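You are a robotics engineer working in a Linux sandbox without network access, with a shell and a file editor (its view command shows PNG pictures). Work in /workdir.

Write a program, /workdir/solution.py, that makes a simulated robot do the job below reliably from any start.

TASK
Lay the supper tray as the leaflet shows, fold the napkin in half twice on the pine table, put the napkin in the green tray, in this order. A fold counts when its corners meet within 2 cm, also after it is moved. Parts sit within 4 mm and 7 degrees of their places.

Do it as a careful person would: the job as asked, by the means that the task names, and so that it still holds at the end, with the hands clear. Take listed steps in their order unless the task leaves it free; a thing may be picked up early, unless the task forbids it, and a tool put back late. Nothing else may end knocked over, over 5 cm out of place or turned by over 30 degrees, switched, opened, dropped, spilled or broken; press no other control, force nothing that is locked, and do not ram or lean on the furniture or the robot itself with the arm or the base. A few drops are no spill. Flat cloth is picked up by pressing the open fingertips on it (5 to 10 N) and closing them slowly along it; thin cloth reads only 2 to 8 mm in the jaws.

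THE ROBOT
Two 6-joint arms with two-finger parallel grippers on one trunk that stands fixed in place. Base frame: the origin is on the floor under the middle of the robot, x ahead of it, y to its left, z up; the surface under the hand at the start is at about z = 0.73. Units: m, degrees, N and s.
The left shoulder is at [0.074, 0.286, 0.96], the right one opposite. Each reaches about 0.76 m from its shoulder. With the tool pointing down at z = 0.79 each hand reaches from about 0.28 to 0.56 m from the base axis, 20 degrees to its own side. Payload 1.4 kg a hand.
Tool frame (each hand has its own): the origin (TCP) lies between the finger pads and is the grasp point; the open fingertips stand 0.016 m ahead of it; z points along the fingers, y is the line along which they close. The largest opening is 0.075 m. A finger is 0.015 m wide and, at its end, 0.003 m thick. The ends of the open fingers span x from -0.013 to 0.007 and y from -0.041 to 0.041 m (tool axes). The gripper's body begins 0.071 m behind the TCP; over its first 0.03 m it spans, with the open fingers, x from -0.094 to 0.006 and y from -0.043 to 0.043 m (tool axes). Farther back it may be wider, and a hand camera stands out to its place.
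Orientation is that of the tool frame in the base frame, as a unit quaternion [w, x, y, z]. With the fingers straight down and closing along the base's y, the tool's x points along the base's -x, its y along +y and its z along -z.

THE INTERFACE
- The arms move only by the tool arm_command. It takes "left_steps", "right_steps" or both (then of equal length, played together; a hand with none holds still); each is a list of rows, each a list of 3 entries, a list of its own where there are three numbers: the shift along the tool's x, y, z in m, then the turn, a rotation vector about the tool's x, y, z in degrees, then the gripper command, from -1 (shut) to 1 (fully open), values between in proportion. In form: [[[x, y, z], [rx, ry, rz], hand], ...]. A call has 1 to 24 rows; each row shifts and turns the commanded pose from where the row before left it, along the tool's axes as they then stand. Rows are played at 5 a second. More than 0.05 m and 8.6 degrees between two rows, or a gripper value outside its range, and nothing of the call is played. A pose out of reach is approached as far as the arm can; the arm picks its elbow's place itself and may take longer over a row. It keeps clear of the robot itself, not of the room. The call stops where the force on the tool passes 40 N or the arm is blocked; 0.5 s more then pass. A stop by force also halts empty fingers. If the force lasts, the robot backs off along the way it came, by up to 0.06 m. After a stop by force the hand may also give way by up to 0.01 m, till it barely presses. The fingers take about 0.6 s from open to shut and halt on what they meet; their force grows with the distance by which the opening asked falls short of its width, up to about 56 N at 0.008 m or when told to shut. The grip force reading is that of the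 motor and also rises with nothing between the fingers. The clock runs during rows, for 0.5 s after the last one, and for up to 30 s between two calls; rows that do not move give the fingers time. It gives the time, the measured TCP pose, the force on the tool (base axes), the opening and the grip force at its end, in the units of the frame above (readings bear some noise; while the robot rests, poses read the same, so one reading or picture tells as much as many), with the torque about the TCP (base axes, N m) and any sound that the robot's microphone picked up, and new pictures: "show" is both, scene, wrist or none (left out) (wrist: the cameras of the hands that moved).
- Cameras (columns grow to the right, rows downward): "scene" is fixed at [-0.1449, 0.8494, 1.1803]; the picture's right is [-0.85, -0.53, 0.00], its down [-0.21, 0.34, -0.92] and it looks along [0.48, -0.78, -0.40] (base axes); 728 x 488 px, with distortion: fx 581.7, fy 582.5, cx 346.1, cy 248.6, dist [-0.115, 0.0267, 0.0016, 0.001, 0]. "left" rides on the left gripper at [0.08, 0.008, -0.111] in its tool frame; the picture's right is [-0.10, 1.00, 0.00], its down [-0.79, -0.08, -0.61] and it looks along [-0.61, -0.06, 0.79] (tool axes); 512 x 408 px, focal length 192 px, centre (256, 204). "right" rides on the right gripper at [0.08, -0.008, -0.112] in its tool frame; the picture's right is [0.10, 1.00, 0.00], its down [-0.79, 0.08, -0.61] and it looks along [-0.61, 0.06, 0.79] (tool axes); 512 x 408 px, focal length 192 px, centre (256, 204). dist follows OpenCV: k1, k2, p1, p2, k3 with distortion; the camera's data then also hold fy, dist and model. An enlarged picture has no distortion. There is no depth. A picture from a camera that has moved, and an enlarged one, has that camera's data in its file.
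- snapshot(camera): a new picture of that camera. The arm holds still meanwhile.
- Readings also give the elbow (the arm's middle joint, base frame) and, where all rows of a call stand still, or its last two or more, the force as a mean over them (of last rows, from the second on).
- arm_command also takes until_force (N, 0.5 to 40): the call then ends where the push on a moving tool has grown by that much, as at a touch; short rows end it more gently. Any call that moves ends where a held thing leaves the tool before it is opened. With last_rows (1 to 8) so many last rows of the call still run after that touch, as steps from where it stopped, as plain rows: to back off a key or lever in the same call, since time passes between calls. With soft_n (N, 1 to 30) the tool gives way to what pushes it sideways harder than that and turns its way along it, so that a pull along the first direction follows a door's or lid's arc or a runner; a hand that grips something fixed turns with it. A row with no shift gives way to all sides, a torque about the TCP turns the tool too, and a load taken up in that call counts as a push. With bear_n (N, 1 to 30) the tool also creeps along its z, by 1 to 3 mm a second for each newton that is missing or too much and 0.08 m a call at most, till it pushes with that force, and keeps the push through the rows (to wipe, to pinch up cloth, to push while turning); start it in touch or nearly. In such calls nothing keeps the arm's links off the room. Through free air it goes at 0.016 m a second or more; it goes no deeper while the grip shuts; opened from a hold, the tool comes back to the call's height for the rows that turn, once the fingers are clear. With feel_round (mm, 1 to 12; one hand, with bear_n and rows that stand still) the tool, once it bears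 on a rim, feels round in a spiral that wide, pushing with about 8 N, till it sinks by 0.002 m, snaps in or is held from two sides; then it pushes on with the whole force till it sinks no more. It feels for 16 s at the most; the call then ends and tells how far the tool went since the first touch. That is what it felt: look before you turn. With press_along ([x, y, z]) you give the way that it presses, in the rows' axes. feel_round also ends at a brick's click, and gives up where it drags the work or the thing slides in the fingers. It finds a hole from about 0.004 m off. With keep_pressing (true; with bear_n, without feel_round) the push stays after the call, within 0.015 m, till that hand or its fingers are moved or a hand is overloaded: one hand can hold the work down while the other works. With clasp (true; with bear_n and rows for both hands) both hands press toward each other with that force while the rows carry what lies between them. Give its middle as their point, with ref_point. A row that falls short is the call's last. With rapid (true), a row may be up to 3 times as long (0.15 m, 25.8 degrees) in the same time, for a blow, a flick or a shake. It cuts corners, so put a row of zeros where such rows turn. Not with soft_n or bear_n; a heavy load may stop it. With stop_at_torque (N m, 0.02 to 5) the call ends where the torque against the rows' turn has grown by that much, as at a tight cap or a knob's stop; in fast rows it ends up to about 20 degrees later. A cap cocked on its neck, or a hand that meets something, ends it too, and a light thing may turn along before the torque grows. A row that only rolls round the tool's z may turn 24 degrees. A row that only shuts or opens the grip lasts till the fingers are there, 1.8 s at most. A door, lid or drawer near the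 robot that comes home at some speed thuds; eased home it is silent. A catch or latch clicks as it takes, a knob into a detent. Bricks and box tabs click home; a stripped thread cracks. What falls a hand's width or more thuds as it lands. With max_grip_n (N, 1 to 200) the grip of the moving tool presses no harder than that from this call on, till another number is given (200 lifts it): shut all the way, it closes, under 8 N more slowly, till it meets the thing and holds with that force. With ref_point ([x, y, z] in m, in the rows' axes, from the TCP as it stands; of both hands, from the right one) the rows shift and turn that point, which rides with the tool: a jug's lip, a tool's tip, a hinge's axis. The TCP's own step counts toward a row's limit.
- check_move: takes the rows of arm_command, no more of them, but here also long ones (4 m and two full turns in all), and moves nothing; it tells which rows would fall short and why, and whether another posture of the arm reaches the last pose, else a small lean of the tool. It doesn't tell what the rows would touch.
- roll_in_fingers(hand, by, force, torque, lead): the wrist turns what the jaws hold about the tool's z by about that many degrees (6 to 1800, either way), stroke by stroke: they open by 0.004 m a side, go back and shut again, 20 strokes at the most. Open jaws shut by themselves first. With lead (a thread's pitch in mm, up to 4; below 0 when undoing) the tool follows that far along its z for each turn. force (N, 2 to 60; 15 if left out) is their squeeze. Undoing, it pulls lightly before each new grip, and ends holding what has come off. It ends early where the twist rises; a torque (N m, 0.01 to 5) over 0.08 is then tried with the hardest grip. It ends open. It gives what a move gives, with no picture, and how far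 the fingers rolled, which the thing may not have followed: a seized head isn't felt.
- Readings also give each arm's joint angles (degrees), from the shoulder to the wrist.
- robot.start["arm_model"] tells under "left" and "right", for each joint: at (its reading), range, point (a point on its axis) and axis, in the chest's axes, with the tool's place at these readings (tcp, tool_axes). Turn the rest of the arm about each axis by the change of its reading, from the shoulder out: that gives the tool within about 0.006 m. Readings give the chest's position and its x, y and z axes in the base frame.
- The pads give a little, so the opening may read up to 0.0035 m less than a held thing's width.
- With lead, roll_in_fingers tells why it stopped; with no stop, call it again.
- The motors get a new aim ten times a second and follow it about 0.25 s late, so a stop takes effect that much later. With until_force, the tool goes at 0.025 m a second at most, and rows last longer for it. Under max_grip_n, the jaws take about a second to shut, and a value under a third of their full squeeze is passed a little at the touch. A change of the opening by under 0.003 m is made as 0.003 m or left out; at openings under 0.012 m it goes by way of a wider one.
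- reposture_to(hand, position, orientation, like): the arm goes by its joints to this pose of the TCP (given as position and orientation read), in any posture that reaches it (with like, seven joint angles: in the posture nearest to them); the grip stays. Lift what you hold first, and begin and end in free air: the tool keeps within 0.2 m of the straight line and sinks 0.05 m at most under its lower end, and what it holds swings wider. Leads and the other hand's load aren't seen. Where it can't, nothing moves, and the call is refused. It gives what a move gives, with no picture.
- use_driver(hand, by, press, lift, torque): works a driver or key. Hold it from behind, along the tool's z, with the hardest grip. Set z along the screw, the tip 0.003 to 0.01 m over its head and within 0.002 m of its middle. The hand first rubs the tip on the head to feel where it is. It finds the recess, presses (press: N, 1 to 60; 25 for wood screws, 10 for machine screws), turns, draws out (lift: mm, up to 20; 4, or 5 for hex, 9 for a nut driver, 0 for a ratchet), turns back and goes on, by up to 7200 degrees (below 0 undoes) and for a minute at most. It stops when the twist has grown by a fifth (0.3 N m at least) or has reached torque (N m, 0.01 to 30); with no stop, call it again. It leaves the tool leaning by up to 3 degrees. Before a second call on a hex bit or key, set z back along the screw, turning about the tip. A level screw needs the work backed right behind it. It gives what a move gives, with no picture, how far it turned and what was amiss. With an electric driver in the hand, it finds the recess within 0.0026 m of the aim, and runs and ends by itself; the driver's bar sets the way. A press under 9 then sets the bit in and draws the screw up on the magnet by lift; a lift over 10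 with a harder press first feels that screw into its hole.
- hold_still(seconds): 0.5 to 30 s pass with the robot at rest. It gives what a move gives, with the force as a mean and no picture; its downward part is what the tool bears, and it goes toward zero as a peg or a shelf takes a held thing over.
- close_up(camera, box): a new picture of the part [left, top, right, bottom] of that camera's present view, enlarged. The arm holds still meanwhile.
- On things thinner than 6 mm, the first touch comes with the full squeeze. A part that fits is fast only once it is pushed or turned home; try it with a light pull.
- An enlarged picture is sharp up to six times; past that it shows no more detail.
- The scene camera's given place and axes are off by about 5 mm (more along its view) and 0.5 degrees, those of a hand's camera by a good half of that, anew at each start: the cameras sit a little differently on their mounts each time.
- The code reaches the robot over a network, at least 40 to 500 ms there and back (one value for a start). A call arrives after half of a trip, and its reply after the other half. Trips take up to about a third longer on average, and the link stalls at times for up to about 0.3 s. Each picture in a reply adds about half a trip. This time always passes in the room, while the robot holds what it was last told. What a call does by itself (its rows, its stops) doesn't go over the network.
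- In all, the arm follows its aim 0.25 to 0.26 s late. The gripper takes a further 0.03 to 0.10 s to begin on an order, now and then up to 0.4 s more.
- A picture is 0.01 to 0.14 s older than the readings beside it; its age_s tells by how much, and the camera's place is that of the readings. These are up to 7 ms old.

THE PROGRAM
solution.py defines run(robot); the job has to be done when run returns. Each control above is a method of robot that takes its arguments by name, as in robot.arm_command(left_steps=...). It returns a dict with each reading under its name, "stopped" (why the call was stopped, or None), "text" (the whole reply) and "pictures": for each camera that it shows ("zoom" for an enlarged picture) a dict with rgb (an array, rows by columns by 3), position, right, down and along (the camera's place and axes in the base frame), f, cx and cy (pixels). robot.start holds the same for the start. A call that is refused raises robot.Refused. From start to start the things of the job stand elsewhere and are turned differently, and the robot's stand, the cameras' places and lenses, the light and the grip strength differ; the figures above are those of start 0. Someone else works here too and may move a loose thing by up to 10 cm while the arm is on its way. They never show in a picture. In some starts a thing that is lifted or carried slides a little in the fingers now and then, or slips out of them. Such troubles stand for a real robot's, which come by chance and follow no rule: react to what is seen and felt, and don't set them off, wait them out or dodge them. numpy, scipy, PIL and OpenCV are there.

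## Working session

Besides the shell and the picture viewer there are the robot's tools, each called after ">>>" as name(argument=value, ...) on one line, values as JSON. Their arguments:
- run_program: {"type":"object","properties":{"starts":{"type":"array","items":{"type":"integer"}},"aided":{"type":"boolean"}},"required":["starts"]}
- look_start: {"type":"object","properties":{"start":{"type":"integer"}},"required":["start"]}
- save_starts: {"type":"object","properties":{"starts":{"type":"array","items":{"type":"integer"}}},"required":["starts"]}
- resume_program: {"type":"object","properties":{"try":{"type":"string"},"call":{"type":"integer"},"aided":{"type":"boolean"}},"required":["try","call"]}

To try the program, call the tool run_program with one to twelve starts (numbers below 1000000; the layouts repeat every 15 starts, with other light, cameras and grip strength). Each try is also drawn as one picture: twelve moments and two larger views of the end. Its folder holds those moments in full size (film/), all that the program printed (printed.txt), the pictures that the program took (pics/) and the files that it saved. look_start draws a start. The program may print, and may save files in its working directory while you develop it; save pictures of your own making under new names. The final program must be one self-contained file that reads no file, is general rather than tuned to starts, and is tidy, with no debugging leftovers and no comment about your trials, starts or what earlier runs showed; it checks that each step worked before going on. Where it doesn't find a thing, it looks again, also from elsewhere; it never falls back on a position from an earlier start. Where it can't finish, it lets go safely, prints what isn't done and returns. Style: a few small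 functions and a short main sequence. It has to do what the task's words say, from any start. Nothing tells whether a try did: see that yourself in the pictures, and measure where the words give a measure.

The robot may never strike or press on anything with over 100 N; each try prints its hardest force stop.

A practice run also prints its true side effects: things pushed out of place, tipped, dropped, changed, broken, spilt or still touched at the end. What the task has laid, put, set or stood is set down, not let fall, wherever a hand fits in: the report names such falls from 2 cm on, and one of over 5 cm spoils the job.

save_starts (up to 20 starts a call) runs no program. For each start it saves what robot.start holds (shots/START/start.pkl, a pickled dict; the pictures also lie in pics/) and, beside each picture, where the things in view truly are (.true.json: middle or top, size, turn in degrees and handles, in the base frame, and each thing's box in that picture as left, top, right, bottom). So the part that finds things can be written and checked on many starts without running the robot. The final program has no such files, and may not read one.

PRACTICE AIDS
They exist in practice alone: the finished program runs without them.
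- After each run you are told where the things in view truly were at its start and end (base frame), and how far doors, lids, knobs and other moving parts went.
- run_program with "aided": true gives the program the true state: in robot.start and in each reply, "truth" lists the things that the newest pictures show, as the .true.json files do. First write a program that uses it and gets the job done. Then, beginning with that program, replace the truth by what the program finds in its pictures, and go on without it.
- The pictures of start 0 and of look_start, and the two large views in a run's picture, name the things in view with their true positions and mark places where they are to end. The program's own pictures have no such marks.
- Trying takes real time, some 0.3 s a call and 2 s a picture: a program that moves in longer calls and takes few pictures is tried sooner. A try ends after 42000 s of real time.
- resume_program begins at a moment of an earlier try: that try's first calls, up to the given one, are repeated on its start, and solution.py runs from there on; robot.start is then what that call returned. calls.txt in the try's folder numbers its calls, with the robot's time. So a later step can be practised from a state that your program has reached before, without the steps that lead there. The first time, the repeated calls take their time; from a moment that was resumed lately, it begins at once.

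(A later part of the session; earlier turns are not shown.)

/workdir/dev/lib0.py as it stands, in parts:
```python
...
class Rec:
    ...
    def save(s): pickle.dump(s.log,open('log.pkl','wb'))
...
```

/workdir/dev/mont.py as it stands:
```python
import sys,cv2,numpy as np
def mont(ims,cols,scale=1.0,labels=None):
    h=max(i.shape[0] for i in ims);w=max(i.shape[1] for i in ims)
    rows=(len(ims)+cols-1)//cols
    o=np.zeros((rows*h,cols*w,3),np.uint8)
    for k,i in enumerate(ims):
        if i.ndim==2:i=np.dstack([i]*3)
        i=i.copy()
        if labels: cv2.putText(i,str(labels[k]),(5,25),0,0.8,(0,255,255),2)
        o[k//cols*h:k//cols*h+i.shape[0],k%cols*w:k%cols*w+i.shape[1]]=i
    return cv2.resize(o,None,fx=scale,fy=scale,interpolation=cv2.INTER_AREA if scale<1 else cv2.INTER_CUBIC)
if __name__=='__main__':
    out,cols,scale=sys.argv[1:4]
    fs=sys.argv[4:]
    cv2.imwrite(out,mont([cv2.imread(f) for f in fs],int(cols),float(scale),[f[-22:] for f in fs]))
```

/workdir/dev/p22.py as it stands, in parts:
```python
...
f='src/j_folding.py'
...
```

View /workdir/runs/134_start741/film.png

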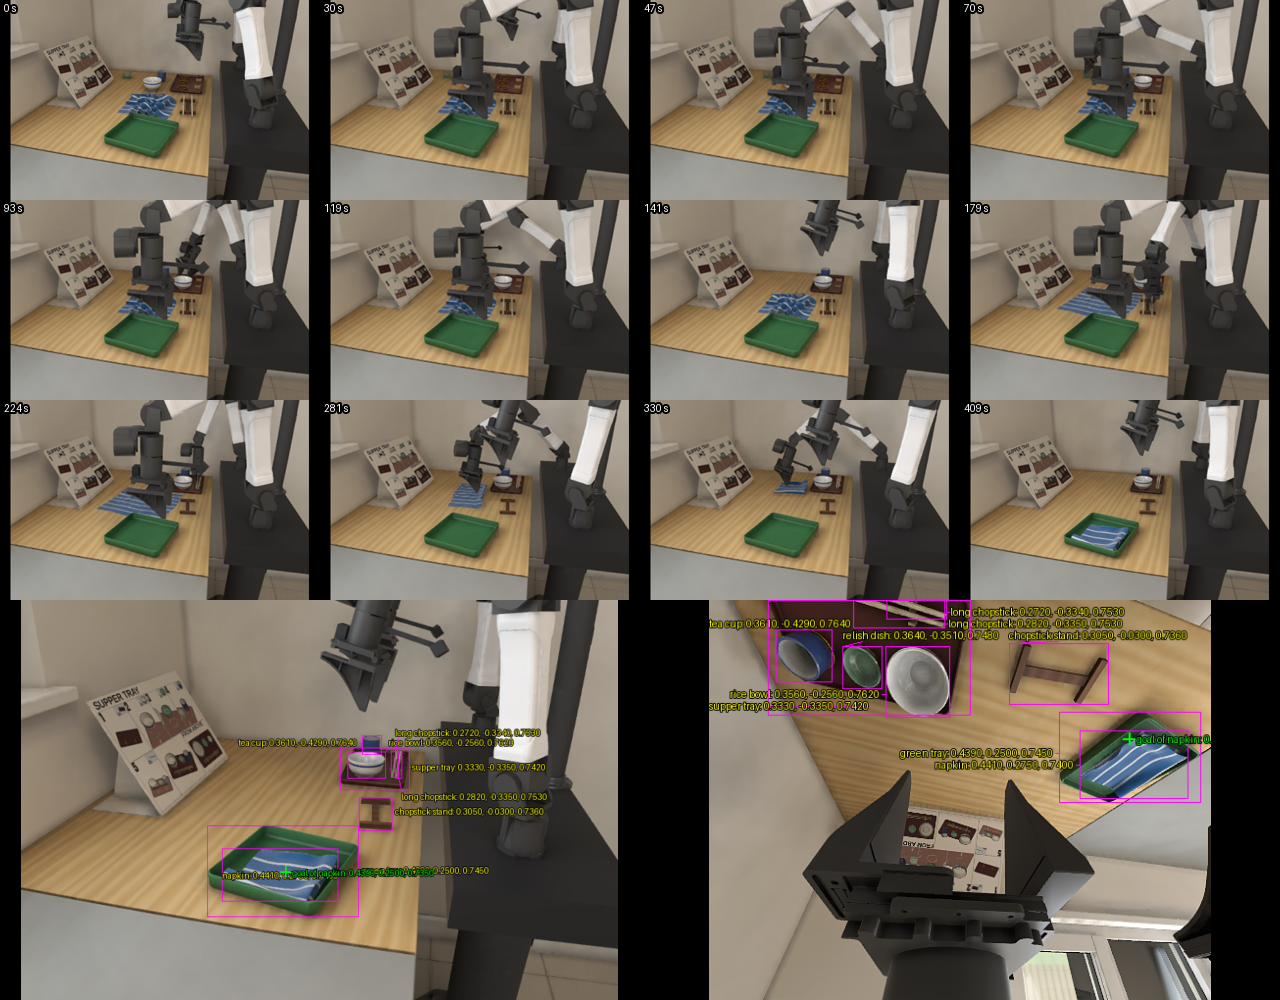

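```bash
cd /workdir; ls runs/134_start741/pics | tail -20; python3 - <<'E'
from PIL import Image
import glob
fs=sorted(glob.glob('runs/134_start741/pics/*.png'))
print([f.split('/')[-1] for f in fs[-16:]])
ims=[Image.open(f).convert('RGB') for f in fs[-16:]]
W=Image.new('RGB',(4*420,4*300))
for i,im in enumerate(ims):
    im=im.copy(); im.thumbnail((420,300)); W.paste(im,((i%4)*420,(i//4)*300))
W.save('dev/m1.jpg',quality=88)
im=Image.open('runs/134_start741/film/11_409s.png'); print(im.size)
E
sed -n 1,186p src/i_napkin.py
```

```text
326_left.json
326_left.png
334_left.json
334_left.png
356_left.json
356_left.png
356_right.json
356_right.png
357_left.json
357_left.png
357_right.json
357_right.png
358_left.json
358_left.png
358_right.json
358_right.png
359_left.json
359_left.png
359_right.json
359_right.png
['296_right.png', '298_right.png', '302_right.png', '310_left.png', '310_right.png', '311_right.png', '326_left.png', '334_left.png', '356_left.png', '356_right.png', '357_left.png', '357_right.png', '358_left.png', '358_right.png', '359_left.png', '359_right.png']
(640, 400)
# ---------------------------------------------------------------- spreading the napkin

# The napkin's corners in its own frame: far left, near left, near right, far right.
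SQUARE = np.pad(rectangle(1, 1), ((0, 0), (0, 1)))


def cloth_points(masks, frame):
    """The points that the napkin covers, in a frame that lies on it or near it."""
    blue = ndimage.binary_opening(masks["cloth"])
    patches = ndimage.label(ndimage.binary_dilation(blue, iterations=5))[0]
    nearness = np.exp(-np.sum((GRID[blue] - frame[:2, 3]) ** 2, axis=1) / 0.25 ** 2) * (masks["blue"][blue] + 0.25)
    if nearness.sum() < 100:
        raise Failed("the napkin is not in sight")
    weights = np.bincount(patches[blue], nearness)
    blue &= (weights > 0.3 * weights.max())[patches]
    striped = ndimage.binary_dilation(blue, np.ones((1, 9))) & (masks["cloth"] | masks["white"])
    return (GRID[striped] - frame[:2, 3]) @ frame[:2, :2]


def expect_napkin(arms, near):
    arms[0].estimate.reset("napkin", near, [0.1] * 3)


def find_napkin(arms):
    """The napkin's corners, and which of them lie clear of other things."""
    estimate, masks, corners = arms[0].estimate, overview(arms), []
    near = flat_pose(*estimate.get("napkin")[:2])
    near = near @ flat_pose(0, 0, 0, (cv2.minAreaRect(np.float32(cloth_points(masks, near)))[2] + 45) % 90 - 45)
    points = np.pad(cloth_points(masks, near), ((0, 0), (0, 1)))
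    for way in SQUARE:
        around = points[np.linalg.norm(points - points[np.argmax(points @ way)], axis=1) < 0.025]
        corners.append(way * ((way * around).max(axis=0) + 0.0015))    # blur rounds the corner off
    corners = apply(near, corners)
    clear = box_gaps(estimate, corners + 0.01 * UP, ["green tray", "stand"]) > 0.003
    TRACE("corners", corners, clear)  # DEV
    return corners, clear


def frame_of(corners, model, weights=(1, 1, 1, 1)):
    """The level frame in which the model's corners come nearest to these."""
    middles = [np.average(points, axis=0, weights=weights) for points in (corners, model)]
    seen, own = ((points - middle) @ (1, 1j, 0) for points, middle in zip((corners, model), middles))
    return flat_pose(*middles[0], np.angle(np.sum(weights * seen * own.conj()), deg=True)) @ pose(-middles[1])


def free_place(estimate, half, gaps, wish, strain):
    """The frame near the wish where a rectangle keeps these gaps with least strain; how much it beats the wish."""
    def cost(middles, yaw):
        total = 0.002 * np.sum((middles - wish[:2, 3]) ** 2, axis=1) + strain(middles, yaw)
        for name in gaps.keys() & estimate.slots.keys():
            other = estimate.where(name)
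            axes = np.c_[flat_pose(0, 0, 0, yaw)[:2, :2], other[:2, :2]]
            apart = np.abs((middles - other[:2, 3]) @ axes) - np.abs(axes.T @ axes) @ np.r_[half, BOXES[name].half]
            total += np.maximum(gaps[name] - apart.max(axis=1), 0) ** 2 + 9 * np.minimum(apart.max(axis=1), 0) ** 2
        return np.sqrt(total.min()), *middles[total.argmin()], yaw

    nearby = GRID[np.abs(GRID - wish[:2, 3]).max(axis=2) < 0.15]
    least, x, y, yaw = min(cost(nearby, yaw) for yaw in range(-20, 26))
    return flat_pose(x, y, TABLE, yaw), cost(wish[None, :2, 3], yaw_of(wish[:3, 0]))[0] - least


def place_for_napkin(estimate, wish):
    """Where the open napkin has most room, and how much that place beats the wish."""
    def strain(middles, yaw):
        return (0.0009 * yaw) ** 2 + 0.4 * np.maximum(middles[:, 0] - 0.552, 0) ** 2

    gaps = {"green tray": 0.018, "tray": 0.002, "stand": 0.006, "leaflet": 0.012}
    return free_place(estimate, (NAPKIN / 2, NAPKIN / 2), gaps, wish, strain)


def make_room(arms):
    """If the napkin would have to lean on the green tray's wall, push that tray 2 cm aside from within."""
    left, estimate = arms[0], arms[0].estimate
    green, place = estimate.where("green tray"), place_for_napkin(estimate, flat_pose(*estimate.get("napkin")[:2]))[0]
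    if box_gaps(estimate, apply(place, [(-0.06, NAPKIN / 2, 0)]), ["green tray"])[0] < 0.008:
        points = apply(green, [(0, 0.065, 0.09), (0, 0.065, 0.017), (0, 0.13, 0.017)])
        axes = reaching(left, points, [green[:3, :3] @ pointing(0, tilt) for tilt in (5, 15, -5, 25)], 0)
        skim(left, [tips_at(point, axes) for point in points], 0.0)
        pushed = (tip(left) - green[:3, 3]) @ green[:3, 1] - 0.097
        TRACE("NOTE pushed", round(pushed * 1e3, 1))  # DEV
        estimate.put("green tray", green @ pose(pushed * LEFT), ON_TABLE)
        move({left: [shifted(left.tool(), (0, -0.015, height)) for height in (0, 0.07)]}, step=0.015)


def pull(ways):
    """Press each hand's fingertips on the cloth and draw it along one of that hand's ways, from begin to end."""
    starts, shifts, force = {}, {}, 5
    for arm, own in ways.items():
        choices = [([begin, end, begin + HOVER * UP, end + HOVER * UP],
                    pointing(yaw_of(end - arm.chain.points[0]) + arm.side * aside, tilt))
                   for begin, end in own for aside in (0, 30) for tilt in (15, 5, 25, 35, 45)]
        (begin, end, *_), axes = easiest(arm, choices, 0.014)
        # The soft joints trail by some millimetres.
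        starts[arm], shifts[arm] = tips_at(begin + CLOTH * UP, axes), end - begin + 0.007 * unit(end - begin)
    shares = np.linspace(0, 1, 3 + int(max(map(np.linalg.norm, shifts.values())) / 0.008))[1:]
    hover(starts, 0.014)
    press(starts, force)
    # Going ahead before going aside clears the tray's corner.
    stroke({arm: [(shifted(starts[arm], shift * share ** np.array([0.8, 1.5, 1])), arm.asked, force)
                  for share in shares] for arm, shift in shifts.items()})
    ease_off({arm: shifted(starts[arm], shift) for arm, shift in shifts.items()}, 0.008, 0.025, HOVER)


def stretch(arms, corners, place, pair):
    """Draw a left and a right corner of the napkin to where they belong when it lies flat in this place."""
    ways = {}
    for arm, i in zip(arms, pair):
        shift = apply(place, SQUARE[i] * NAPKIN / 2) - corners[i]
        spots = [corners[i] - place[:3, :3] @ (SQUARE[i] * (inset, 0.028, 0)) for inset in (0.028, 0.05, 0.075, 0.11)]
        ways[arm] = [(spot, spot + share * shift) for share in (1, 0.6) for spot in spots]
    pull(ways)


def slide(arms, frame, place):
    """Draw the flat napkin from one place to the other; each hand leads its side, as pushed cloth rucks up."""
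    ways = {}
    for arm, sides in zip(arms, ((0.09, 0.06), (-0.13,))):
        ahead = (place - frame)[0] @ (0, sides[0], 0, 1) > -0.001
        ways[arm] = [(apply(frame, (x, y, 0)), apply(place, (x, y, 0)))
                     for x in ((0.06, 0.09, 0.03, 0) if ahead else (-0.07, -0.04, 0)) for y in sides]
    pull(ways)


def free_corner(arm, corner):
    """Free a corner that is caught in the green tray's wall: pinch it short, and lever the fingers against the rim."""
    foot, wide, hardest, freed = pose(corner, arm.estimate.where("green tray")[:3, :3]), 0.052, 0.0, False

    def beside_wall(gap, opening, lean=-3):    # this lean puts the load on the finger that gathers
        return foot @ finger_at(np.array([0.014, -gap, CLOTH]), leaned(pointing(0, 10), -LEFT, lean), LEFT, opening)

    hover({arm: beside_wall(0.015, wide)}, wide)
    press({arm: beside_wall(0.015, wide)}, 7)
    stroke({arm: [(beside_wall(0.002 + 0.15 * width, width), width, 7 if width > 0.01 else 2)
                  for width in [*np.linspace(wide, 0.016, 8)[1:], 0.008, 0, 0]]})
    TRACE("NOTE corner", arm.opening)  # DEV
    TRACE("tips", arm)  # DEV
    for torque in np.clip(np.arange(0, 3.6, 0.2), 0.7, 3):
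        lean, gap = -np.degrees(np.arcsin(arm.tool()[:3, 2] @ foot[:3, 1])), (corner - tip(arm)) @ foot[:3, 1]
        if lean > 63 or not 0.001 < arm.opening < 0.004:
            break
        levering = bearing(arm, beside_wall(gap, 0, lean + 3), 10, -torque * foot[:3, 0])
        reply = play({arm: [(levering, 0.0)] * 2}, rapid=True)
        felt = reply[arm.hand + "_wrist_torque"] @ foot[:3, 0]
        hardest, freed = max(hardest, felt), felt < hardest - 0.35 or (gap > 0.045 and max(hardest, felt) < 0.3)
        TRACE("NOTE lever", torque, round(lean, 1), arm.opening, round(gap * 1e3), round(felt, 2), round((tip(arm)[2] - TABLE) * 1e3), reply['left_force'], reply['stopped'])  # DEV
        if reply["stopped"] or freed:
            break
    arm.load, gap = 0.0, 0.04 if freed else 0.018
    move({arm: [shifted(arm.tool(), (0, -0.022 * freed, 0.008))]})
    press({arm: beside_wall(gap, 0)}, 7)
    TRACE("tips", arm)  # DEV
    # Gathering in reverse leaves no pleat.
    stroke({arm: [(beside_wall(gap, width), width, 7) for width in np.linspace(0, wide, 8)[1:]]})
    ease_off({arm: beside_wall(gap, wide)}, 0.01, 0.025, HOVER)
    TRACE("tips", arm)  # DEV
    TRACE("caught")  # DEV


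def spread_napkin(arms, rucked=False):
    """Draw the napkin flat and clear of the other things; its frame."""
    estimate, model, corners, caught = arms[0].estimate, SQUARE * NAPKIN / 2, np.zeros((4, 3)), False
    for pulls in range(10):
        before, (corners, clear) = corners, find_napkin(arms)
        frame = frame_of(corners, model, clear + 0.05)
        place, gain = place_for_napkin(estimate, frame)
        touching = box_gaps(estimate, corners, ["green tray"]) < 0.003
        stayed = touching & (np.linalg.norm(corners - before, axis=1) < 0.006)
        slack, *pair = max((clear[i] * clear[j] * (np.linalg.norm(model[i] - model[j])
                                                   - np.linalg.norm(corners[i] - corners[j])), i, j)
                           for i, j in itertools.product((0, 1), (2, 3)))
        # A corner that merely lies beside the wall lets the rest of the napkin come to its place.
        caught = stayed.any() and (caught or gain + slack > 0.022)
        TRACE("NOTE spread", np.round(difference(frame, place)[[0, 1, 5]] * [1e3, 1e3, 57.3]), "gain", round(gain * 1e3), "slack", round(slack * 1e3), pair, "caught" * int(caught))  # DEV
        if caught:
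            free_corner(arms[0], corners[stayed][0])
        elif slack > 0.013 + 0.002 * pulls or (rucked and not pulls):
            stretch(arms, corners, place, pair)
        elif gain > 0.01 + 0.001 * pulls or (touching & ~stayed).any():
            slide(arms, frame, place)
        else:
            return frame
        if touching.any():    # a caught corner drags the tray along
            estimate.put("green tray", estimate.where("green tray"), ON_TABLE)
    raise Failed("the napkin does not come to lie flat and free")
```

View /workdir/dev/m1.jpg

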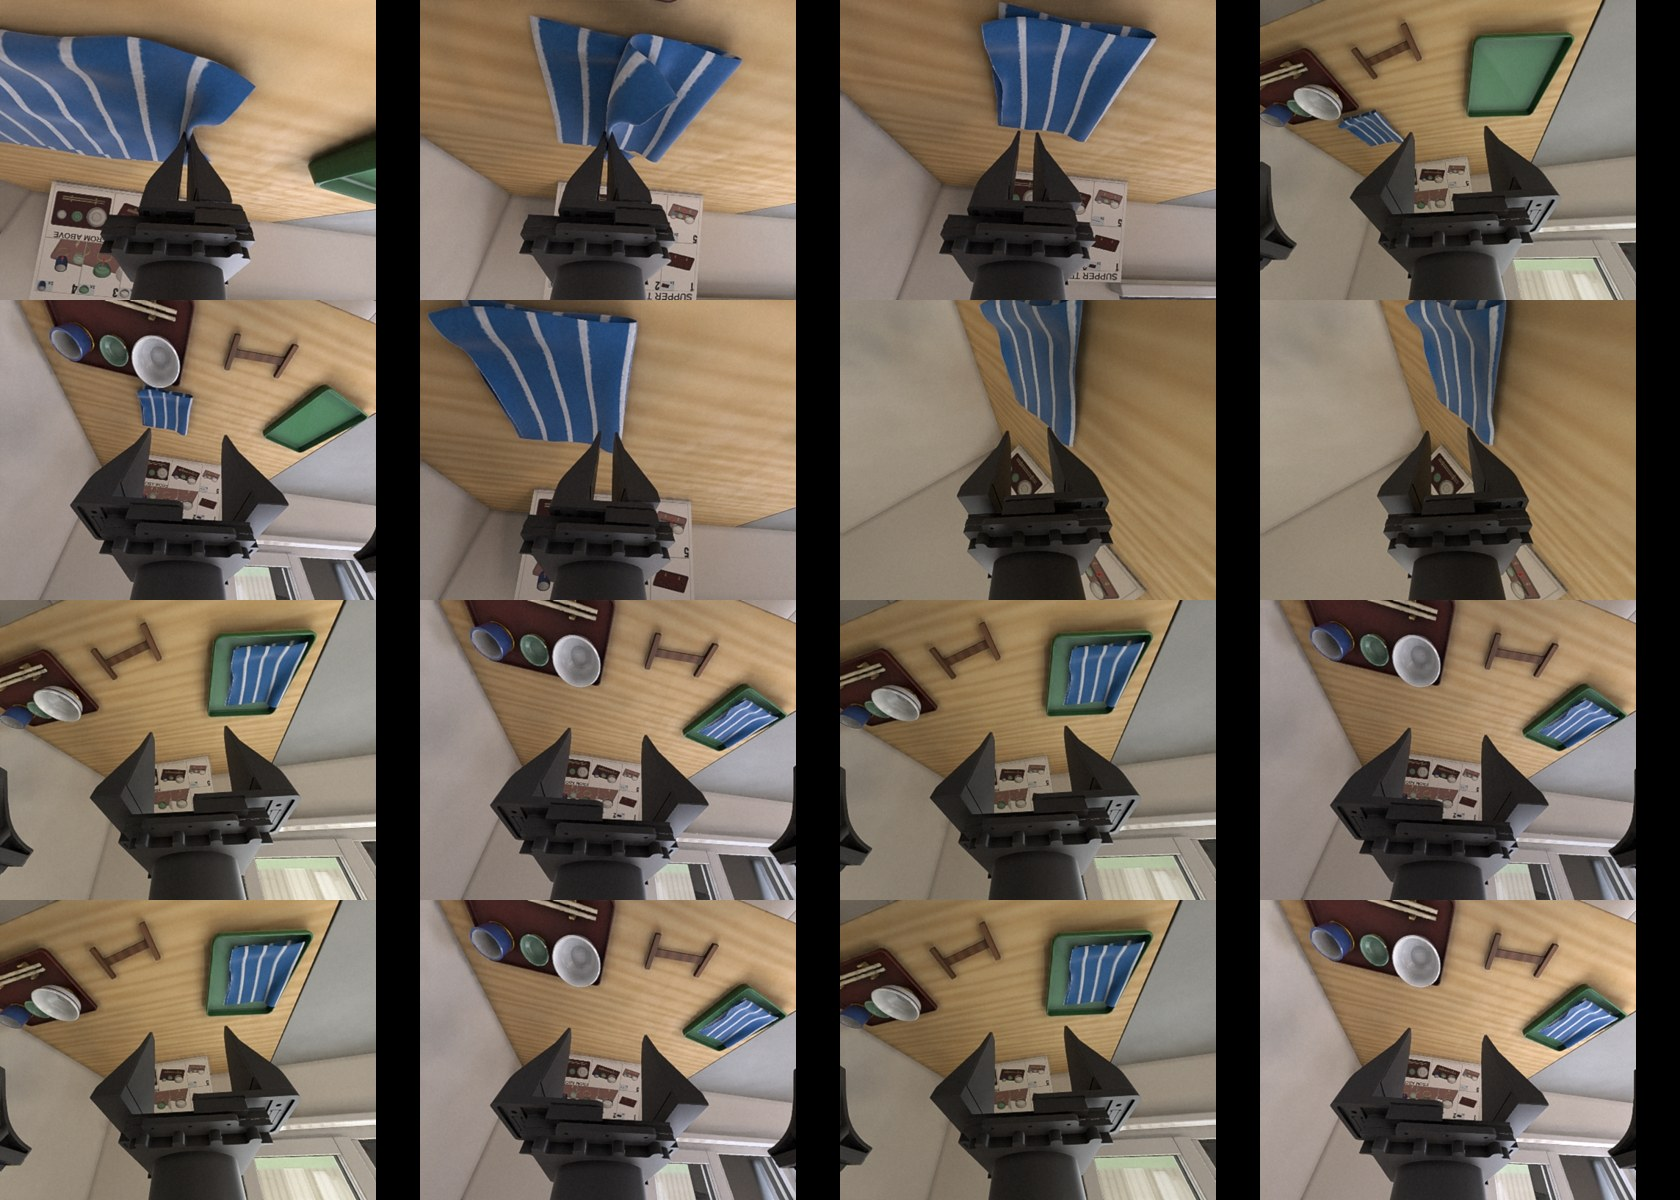

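```bash
cd /workdir/dev; cat res.py; grep -n "GREEN_HALF" ../src/*.py | head; grep -n "def overview" -A22 ../src/*.py; grep -n "def from_above" -A40 ../src/*.py | head -80; grep -h "TRAY\|HELD\|inside" ../runs/133_start72*/printed.txt ../runs/133_start730/printed.txt | cut -c1-260
```

```text
import glob,re,sys,itertools,numpy as np
for f in sorted(glob.glob('/workdir/runs/%s_start*/out.txt'%sys.argv[1])):
    t=open(f,errors='ignore').read(); s=int(f.split('start')[1].split('/')[0]); o=[]
    for k in ('FOLD1','FOLD2','TRAY'):
        m=re.findall(r'napkin %s (\[\[.*\]\])'%k,t)
        if m:
            c=np.array(eval(m[-1]))*1e3
            o.append('%s %.0f'%(k,max(np.linalg.norm(c[i]-c[j]) for i,j in ([(0,3),(1,2)] if k=='FOLD1' else itertools.combinations(range(4),2)))))
    P=[np.hypot(*list(map(float,m.split()))[:2]) for m in re.findall(r'FINAL.*true-place \[(.*?)\]',t)[-5:]]
    print(s,'L%d'%(s%15),'parts %.1f'%max(P or [-1]),*o,'held',re.findall(r'HELD \[([\d.]+)\]',t),'surplus',re.findall(r'surplus (\S+)',t),'|',*[l[:60] for l in t.splitlines() if l.startswith(('Trying','Not done','Traceback'))])
../src/b_models.py:69:GREEN_HALF, GREEN_RIM = 0.105, 0.030
../src/b_models.py:77:    "green tray": Box((GREEN_HALF, GREEN_HALF), GREEN_RIM, 0),
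../src/b_models.py:120:    "green tray": straight_edges(rectangle(GREEN_HALF, GREEN_HALF), (GREEN_RIM, 0), "green", 0.02, True),
../src/e_survey.py:11:TRAYS = {"tray": ("red", TRAY_HALF, 0.008), "green tray": ("green", (GREEN_HALF, GREEN_HALF), 0.02)}
../src/j_folding.py:386:    inside = np.abs(cloth_points(overview(arms), left.estimate.where("green tray"))).max(axis=1) < GREEN_HALF + 0.01
../src/e_survey.py:49:def overview(arms):
../src/e_survey.py-50-    """The colour masks of the whole table, each half as the hand above it sees it."""
../src/e_survey.py-51-    estimate = arms[0].estimate
../src/e_survey.py-52-    x = max(estimate.get("tray")[0] - 0.02, 0.27)
../src/e_survey.py-53-    y = (estimate.get("tray")[1] + estimate.get("green tray")[1]) / 2
../src/e_survey.py-54-    reply = move({arm: [lookout(x, y + 0.15 * arm.side, 1.03, -8 * arm.side, 15)] for arm in arms},
../src/e_survey.py-55-                 step=0.04, opening=WIDE, show="wrist")
../src/e_survey.py-56-    views = [View(arm, reply["pictures"][arm.hand]) for arm in arms]
../src/e_survey.py-57-    for view, (nearer, farther) in zip(views[::-1], itertools.permutations(TRAYS)):
../src/e_survey.py-58-        if not fit(view, nearer, 0.012):
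../src/e_survey.py-59-            find_tray(view, nearer, False)
../src/e_survey.py-60-        fit(view, farther, 0.012)
../src/e_survey.py-61-    left, right = map(from_above, views)
../src/e_survey.py-62-    on_left = left["seen"] & ((GRID[..., 1] > y) | ~right["seen"])
../src/e_survey.py-63-    return {name: np.where(on_left, left[name], right[name]) for name in left if name != "rgb"}
../src/e_survey.py-64-
../src/e_survey.py-65-
../src/e_survey.py-66-def find_obstacles(estimate, masks):
../src/e_survey.py-67-    """Find the chopsticks' stand by its dark rails, and the leaflet by its lower edge."""
../src/e_survey.py-68-    ahead, left = np.moveaxis(GRID - estimate.get("tray")[:2], -1, 0)
../src/e_survey.py-69-    dark = masks["brown"] & (left > TRAY_HALF[1] + 0.01) & (ahead < 0.2)
../src/e_survey.py-70-    rails = [rectangle(0.014, 0.06), *(rectangle(0.035, 0.006) + (0, y) for y in (-0.063, 0.063))]
../src/e_survey.py-71-    score, x, y, yaw = best_match(dark, ~dark, masks["seen"], rails, range(-40, 41, 4))
../src/c_seeing.py:271:def from_above(view, z=TABLE):
../src/c_seeing.py-272-    """The colour masks laid on the level plane at z; under "seen", where the view reaches."""
../src/c_seeing.py-273-    pixels = view.pixels(np.dstack([GRID, np.full(GRID.shape[:2], z)]))
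../src/c_seeing.py-274-    seen = sample(view.open_pixels(), pixels) > 0.99
../src/c_seeing.py-275-    masks = {name: seen & (sample(mask, pixels) > 0.5) for name, mask in view.colours().items()}
../src/c_seeing.py-276-    masks["cloth"] &= sample(unhidden(view, "napkin"), pixels) > 0.99
../src/c_seeing.py-277-    return {"seen": seen, "rgb": sample(view.rgb, pixels), **masks}
../src/c_seeing.py-278-
../src/c_seeing.py-279-
../src/c_seeing.py-280-def stencil(outlines, yaw, margin):
../src/c_seeing.py-281-    """Grid masks of some convex outlines turned by yaw, and of a band round them."""
../src/c_seeing.py-282-    size = int((np.linalg.norm(np.concatenate(outlines), axis=1).max() + margin) / CELL) + 2
../src/c_seeing.py-283-    inside = np.zeros((2 * size + 1, 2 * size + 1), np.uint8)
../src/c_seeing.py-284-    for outline in outlines:
../src/c_seeing.py-285-        cells = outline[:, :2] @ flat_pose(0, 0, 0, yaw)[:2, :2].T / CELL + size
../src/c_seeing.py-286-        cv2.fillConvexPoly(inside, np.int32(cells[:, ::-1].round()), 1)
../src/c_seeing.py-287-    distance = cv2.distanceTransform(1 - inside, cv2.DIST_L2, 3) * CELL
../src/c_seeing.py-288-    return np.float32(inside), np.float32((distance > 0.4 * margin) & (distance < margin))
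../src/c_seeing.py-289-
../src/c_seeing.py-290-
../src/c_seeing.py-291-def best_match(mask, around, seen, outlines, yaws=(0,), margin=0.02):
../src/c_seeing.py-292-    """Where the outlines are filled by one mask and surrounded by the other: (score, x, y, yaw)."""
../src/c_seeing.py-293-    def share(image, kernel):
../src/c_seeing.py-294-        total, visible = (cv2.filter2D(np.float32(a), -1, kernel, borderType=cv2.BORDER_CONSTANT)
../src/c_seeing.py-295-                          for a in (image & seen, seen))
../src/c_seeing.py-296-        return total / np.maximum(visible, 0.6 * kernel.sum())
../src/c_seeing.py-297-
../src/c_seeing.py-298-    matches = []
../src/c_seeing.py-299-    for yaw in yaws:
../src/c_seeing.py-300-        inside, band = stencil(outlines, yaw, margin)
../src/c_seeing.py-301-        score = share(mask, inside) * share(around, band)
../src/c_seeing.py-302-        score = cv2.GaussianBlur(score, (0, 0), 2)
../src/c_seeing.py-303-        cell = np.unravel_index(score.argmax(), score.shape)
../src/c_seeing.py-304-        matches.append((score[cell], *GRID[cell], yaw))
../src/c_seeing.py-305-    return max(matches)
../src/c_seeing.py-306-
../src/c_seeing.py-307-
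```

```bash
cd /workdir/dev; cat lastp.py; cat carry.py; python3 carry.py 6 0.68 134_739 134_734 134_742; ls ../runs/134_start739/pics | grep png | tr '\n' ' '; echo; ls ../runs/134_start731/pics | grep png | tr '\n' ' '; sed -n 1,110p ../runs/134_start731/calls.txt | tr '\n' ';' | cut -c1-3500
```

```text
"""lastp.py cols scale RUN_START:from:to[:cam] - montage of a run's own pictures, counted from the end"""
import sys,glob,cv2
from mont import mont
ims=[];lab=[]
for a in sys.argv[3:]:
    run,lo,hi,*cam=a.split(':'); fs=sorted(glob.glob('/workdir/runs/%s/pics/*.png'%run.replace('_','_start')))
    fs=[f for f in fs if not cam or cam[0] in f.split('_')[-1]]
    for f in fs[-int(lo):len(fs)-int(hi)]:
        im=cv2.imread(f); s=min(512/im.shape[1],408/im.shape[0]); ims.append(cv2.resize(im,None,fx=s,fy=s)); lab.append(run[4:]+' '+f.split('/')[-1][:5])
cv2.imwrite('/workdir/dev/m1.jpg',mont(ims,int(sys.argv[1]),float(sys.argv[2]),lab))
"""carry.py cols scale RUN_START... - the right hand's pictures of the second fold: before the scoop, held, carried, landed"""
import sys,glob,cv2,json,numpy as np
from mont import mont
ims=[];lab=[]
for a in sys.argv[3:]:
    fs=sorted(glob.glob('/workdir/runs/%s/pics/*_right.png'%a.replace('_','_start')))
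    J=[json.load(open(f[:-3]+'json')) for f in fs]; P=np.array([j['position'] for j in J])
    k=[i for i in range(len(fs)-3,2,-1) if P[i-1,1]-P[i,1]>0.17 and P[i-1,2]<0.87 and P[i,2]<0.93 and P[i,0]>0.3][0]
    for i in (k-1,k,k+1):
        ims.append(cv2.imread(fs[i])[:260,60:452]); lab.append(a[4:]+' L%d '%(int(a[4:])%15)+fs[i].split('/')[-1][:3])
    print(a,np.round(P[k-1:k+2],3).tolist(),np.round(J[k-1]['along'],2))
cv2.imwrite('/workdir/dev/m1.jpg',mont(ims,int(sys.argv[1]),float(sys.argv[2]),lab))
134_739 [[0.425, -0.029, 0.828], [0.461, -0.246, 0.865], [0.468, -0.278, 0.91]] [ 0.87  0.19 -0.45]
134_734 [[0.384, -0.032, 0.831], [0.405, -0.238, 0.865], [0.402, -0.275, 0.908]] [ 0.83  0.16 -0.53]
134_742 [[0.437, -0.038, 0.819], [0.478, -0.245, 0.867], [0.475, -0.281, 0.911]] [ 0.88  0.16 -0.45]
000_left.png 000_right.png 000_scene.png 001_left.png 001_right.png 002_left.png 002_right.png 004_left.png 004_right.png 006_left.png 006_right.png 008_left.png 008_right.png 013_right.png 014_zoom.png 015_zoom.png 016_zoom.png 024_right.png 025_zoom.png 027_zoom.png 036_right.png 037_zoom.png 040_right.png 041_zoom.png 050_right.png 051_zoom.png 058_right.png 059_zoom.png 061_zoom.png 070_right.png 071_zoom.png 074_right.png 075_zoom.png 084_right.png 085_zoom.png 092_right.png 093_zoom.png 095_zoom.png 103_right.png 104_zoom.png 108_right.png 109_zoom.png 117_right.png 118_zoom.png 121_left.png 121_right.png 123_left.png 123_right.png 129_left.png 129_right.png 130_left.png 156_left.png 156_right.png 157_left.png 179_left.png 179_right.png 180_left.png 180_right.png 186_left.png 186_right.png 187_left.png 187_right.png 193_left.png 193_right.png 198_right.png 199_zoom.png 205_right.png 206_zoom.png 208_zoom.png 217_right.png 218_zoom.png 221_right.png 222_zoom.png 230_right.png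 231_zoom.png 234_right.png 235_zoom.png 242_right.png 243_zoom.png 245_zoom.png 254_right.png 255_zoom.png 258_right.png 259_zoom.png 266_right.png 267_zoom.png 272_right.png 282_right.png 283_zoom.png 284_zoom.png 285_zoom.png 286_zoom.png 287_zoom.png 288_left.png 288_right.png 289_left.png 289_right.png 295_left.png 295_right.png 296_left.png 296_right.png 303_left.png 303_right.png 309_left.png 309_right.png 311_right.png 329_right.png 341_right.png 343_right.png 347_right.png 355_left.png 355_right.png 356_right.png 370_right.png 376_left.png 398_left.png 398_right.png 
000_left.png 000_right.png 000_scene.png 001_left.png 001_right.png 002_left.png 002_right.png 004_left.png 004_right.png 006_left.png 006_right.png 008_left.png 008_right.png 013_right.png 014_zoom.png 015_zoom.png 016_zoom.png 024_right.png 025_zoom.png 027_zoom.png 036_right.png 037_zoom.png 040_right.png 041_zoom.png 050_right.png 051_zoom.png 058_right.png 059_zoom.png 061_zoom.png 069_right.png 070_zoom.png 074_right.png 075_zoom.png 083_right.png 084_zoom.png 091_right.png 092_zoom.png 095_zoom.png 103_right.png 104_zoom.png 117_right.png 118_zoom.png 125_right.png 126_zoom.png 128_zoom.png 136_right.png 137_zoom.png 140_right.png 141_zoom.png 149_right.png 150_zoom.png 153_left.png 153_right.png 155_left.png 155_right.png 161_left.png 161_right.png 166_right.png 167_zoom.png 173_right.png 174_zoom.png 176_zoom.png 184_right.png 185_zoom.png 189_right.png 190_zoom.png 197_right.png 198_zoom.png 202_right.png 203_zoom.png 209_right.png 210_zoom.png 212_zoom.png 236_right.png 237_zoom.png 241_right.png 242_zoom.png 249_right.png 250_zoom.png 255_right.png 267_right.png 268_zoom.png 269_zoom.png 270_zoom.png 271_zoom.png 272_zoom.png 273_left.png 273_right.png 275_left.png 275_right.png 281_left.png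 281_right.png 287_left.png 287_right.png 290_right.png 308_right.png 324_right.png 325_right.png 330_right.png 337_left.png 337_right.png 339_right.png 354_left.png 376_left.png 376_right.png 1 4.5 s arm_command;2 9.4 s arm_command;3 14.9 s arm_command;4 20.4 s arm_command;5 25.3 s arm_command;6 30.0 s arm_command;7 30.3 s check_move;8 33.2 s arm_command;9 33.4 s snapshot;10 33.8 s close_up;11 34.2 s close_up;12 34.6 s close_up;13 36.1 s arm_command;14 39.4 s check_move;15 39.6 s check_move;16 39.8 s check_move;17 42.9 s arm_command;18 43.1 s snapshot;19 43.5 s close_up;20 45.1 s arm_command;21 45.4 s close_up;22 47.1 s arm_command;23 48.1 s arm_command;24 50.5 s arm_command;25 50.7 s check_move;26 52.2 s arm_command;27 55.7 s arm_command;28 55.9 s snapshot;29 56.2 s close_up;30 57.6 s arm_command;31 58.7 s arm_command;32 58.9 s snapshot;33 59.2 s close_up;34 60.2 s arm_command;35 61.1 s arm_command;36 62.0 s arm_command;37 62.9 s arm_command;38 64.0 s arm_command;39 66.3 s arm_command;40 66.4 s snapshot;41 66.7 s close_up;42 68.3 s arm_command;43 68.9 s check_move;44 69.0 s check_move;45 69.2 s check_move;46 72.9 s arm_command;47 73.2 s snapshot;48 73.5 s close_up;49 75.1 s arm_command;50 75.3 s close_up;51 76.9 s arm_command;52 77.9 s arm_command;53 80.1 s arm_command;54 80.3 s check_move;55 81.8 s arm_command;56 84.9 s arm_command;57 85.1 s snapshot;58 85.4 s close_up;59 86.9 s arm_command;60 88.0 s arm_command;61 88.2 s snapshot;62 88.5 s close_up;63 89.5 s arm_command;64 90.4 s arm_command;65 91.3 s arm_command;66 92.2 s arm_command;67 93.5 s arm_command;68 95.8 s arm_command;69 95.9 s snapshot;70 96.2 s close_up;71 97.5 s arm_command;72 98.6 s check_move;73 98.7 s check_move;74 98.9 s check_move;75 101.8 s arm_command;76 102.0 s snapshot;77 102.3 s close_up;78 104.1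 s arm_command;79 104.3 s close_up;80 105.8 s arm_command;81 106.8 s arm_command;82 109.4 s arm_command;83 109.6 s check_move;84 111.1 s arm_command;85 114.2 s arm_command;86 114.4 s snapshot;87 114.7 s close_up;88 116.1 s arm_command;89 117.4 s arm_command;90 122.1 s arm_command;91 126.8 s arm_command;92 131.5 s arm_command;93 132.8 s arm_command;94 134.7 s arm_command;95 134.9 s check_move;96 138.2 s arm_command;97 138.4 s snapshot;98 138.8 s close_up;99 140.1 s arm_command;100 140.9 s check_move;101 141.1 s check_move;102 141.3 s check_move;103 143.6 s arm_command;104 143.8 s snapshot;105 144.1 s close_up;106 145.7 s arm_command;107 145.9 s close_up;108 147.3 s arm_command;109 148.4 s arm_command;110 150.8 s arm_command;
```

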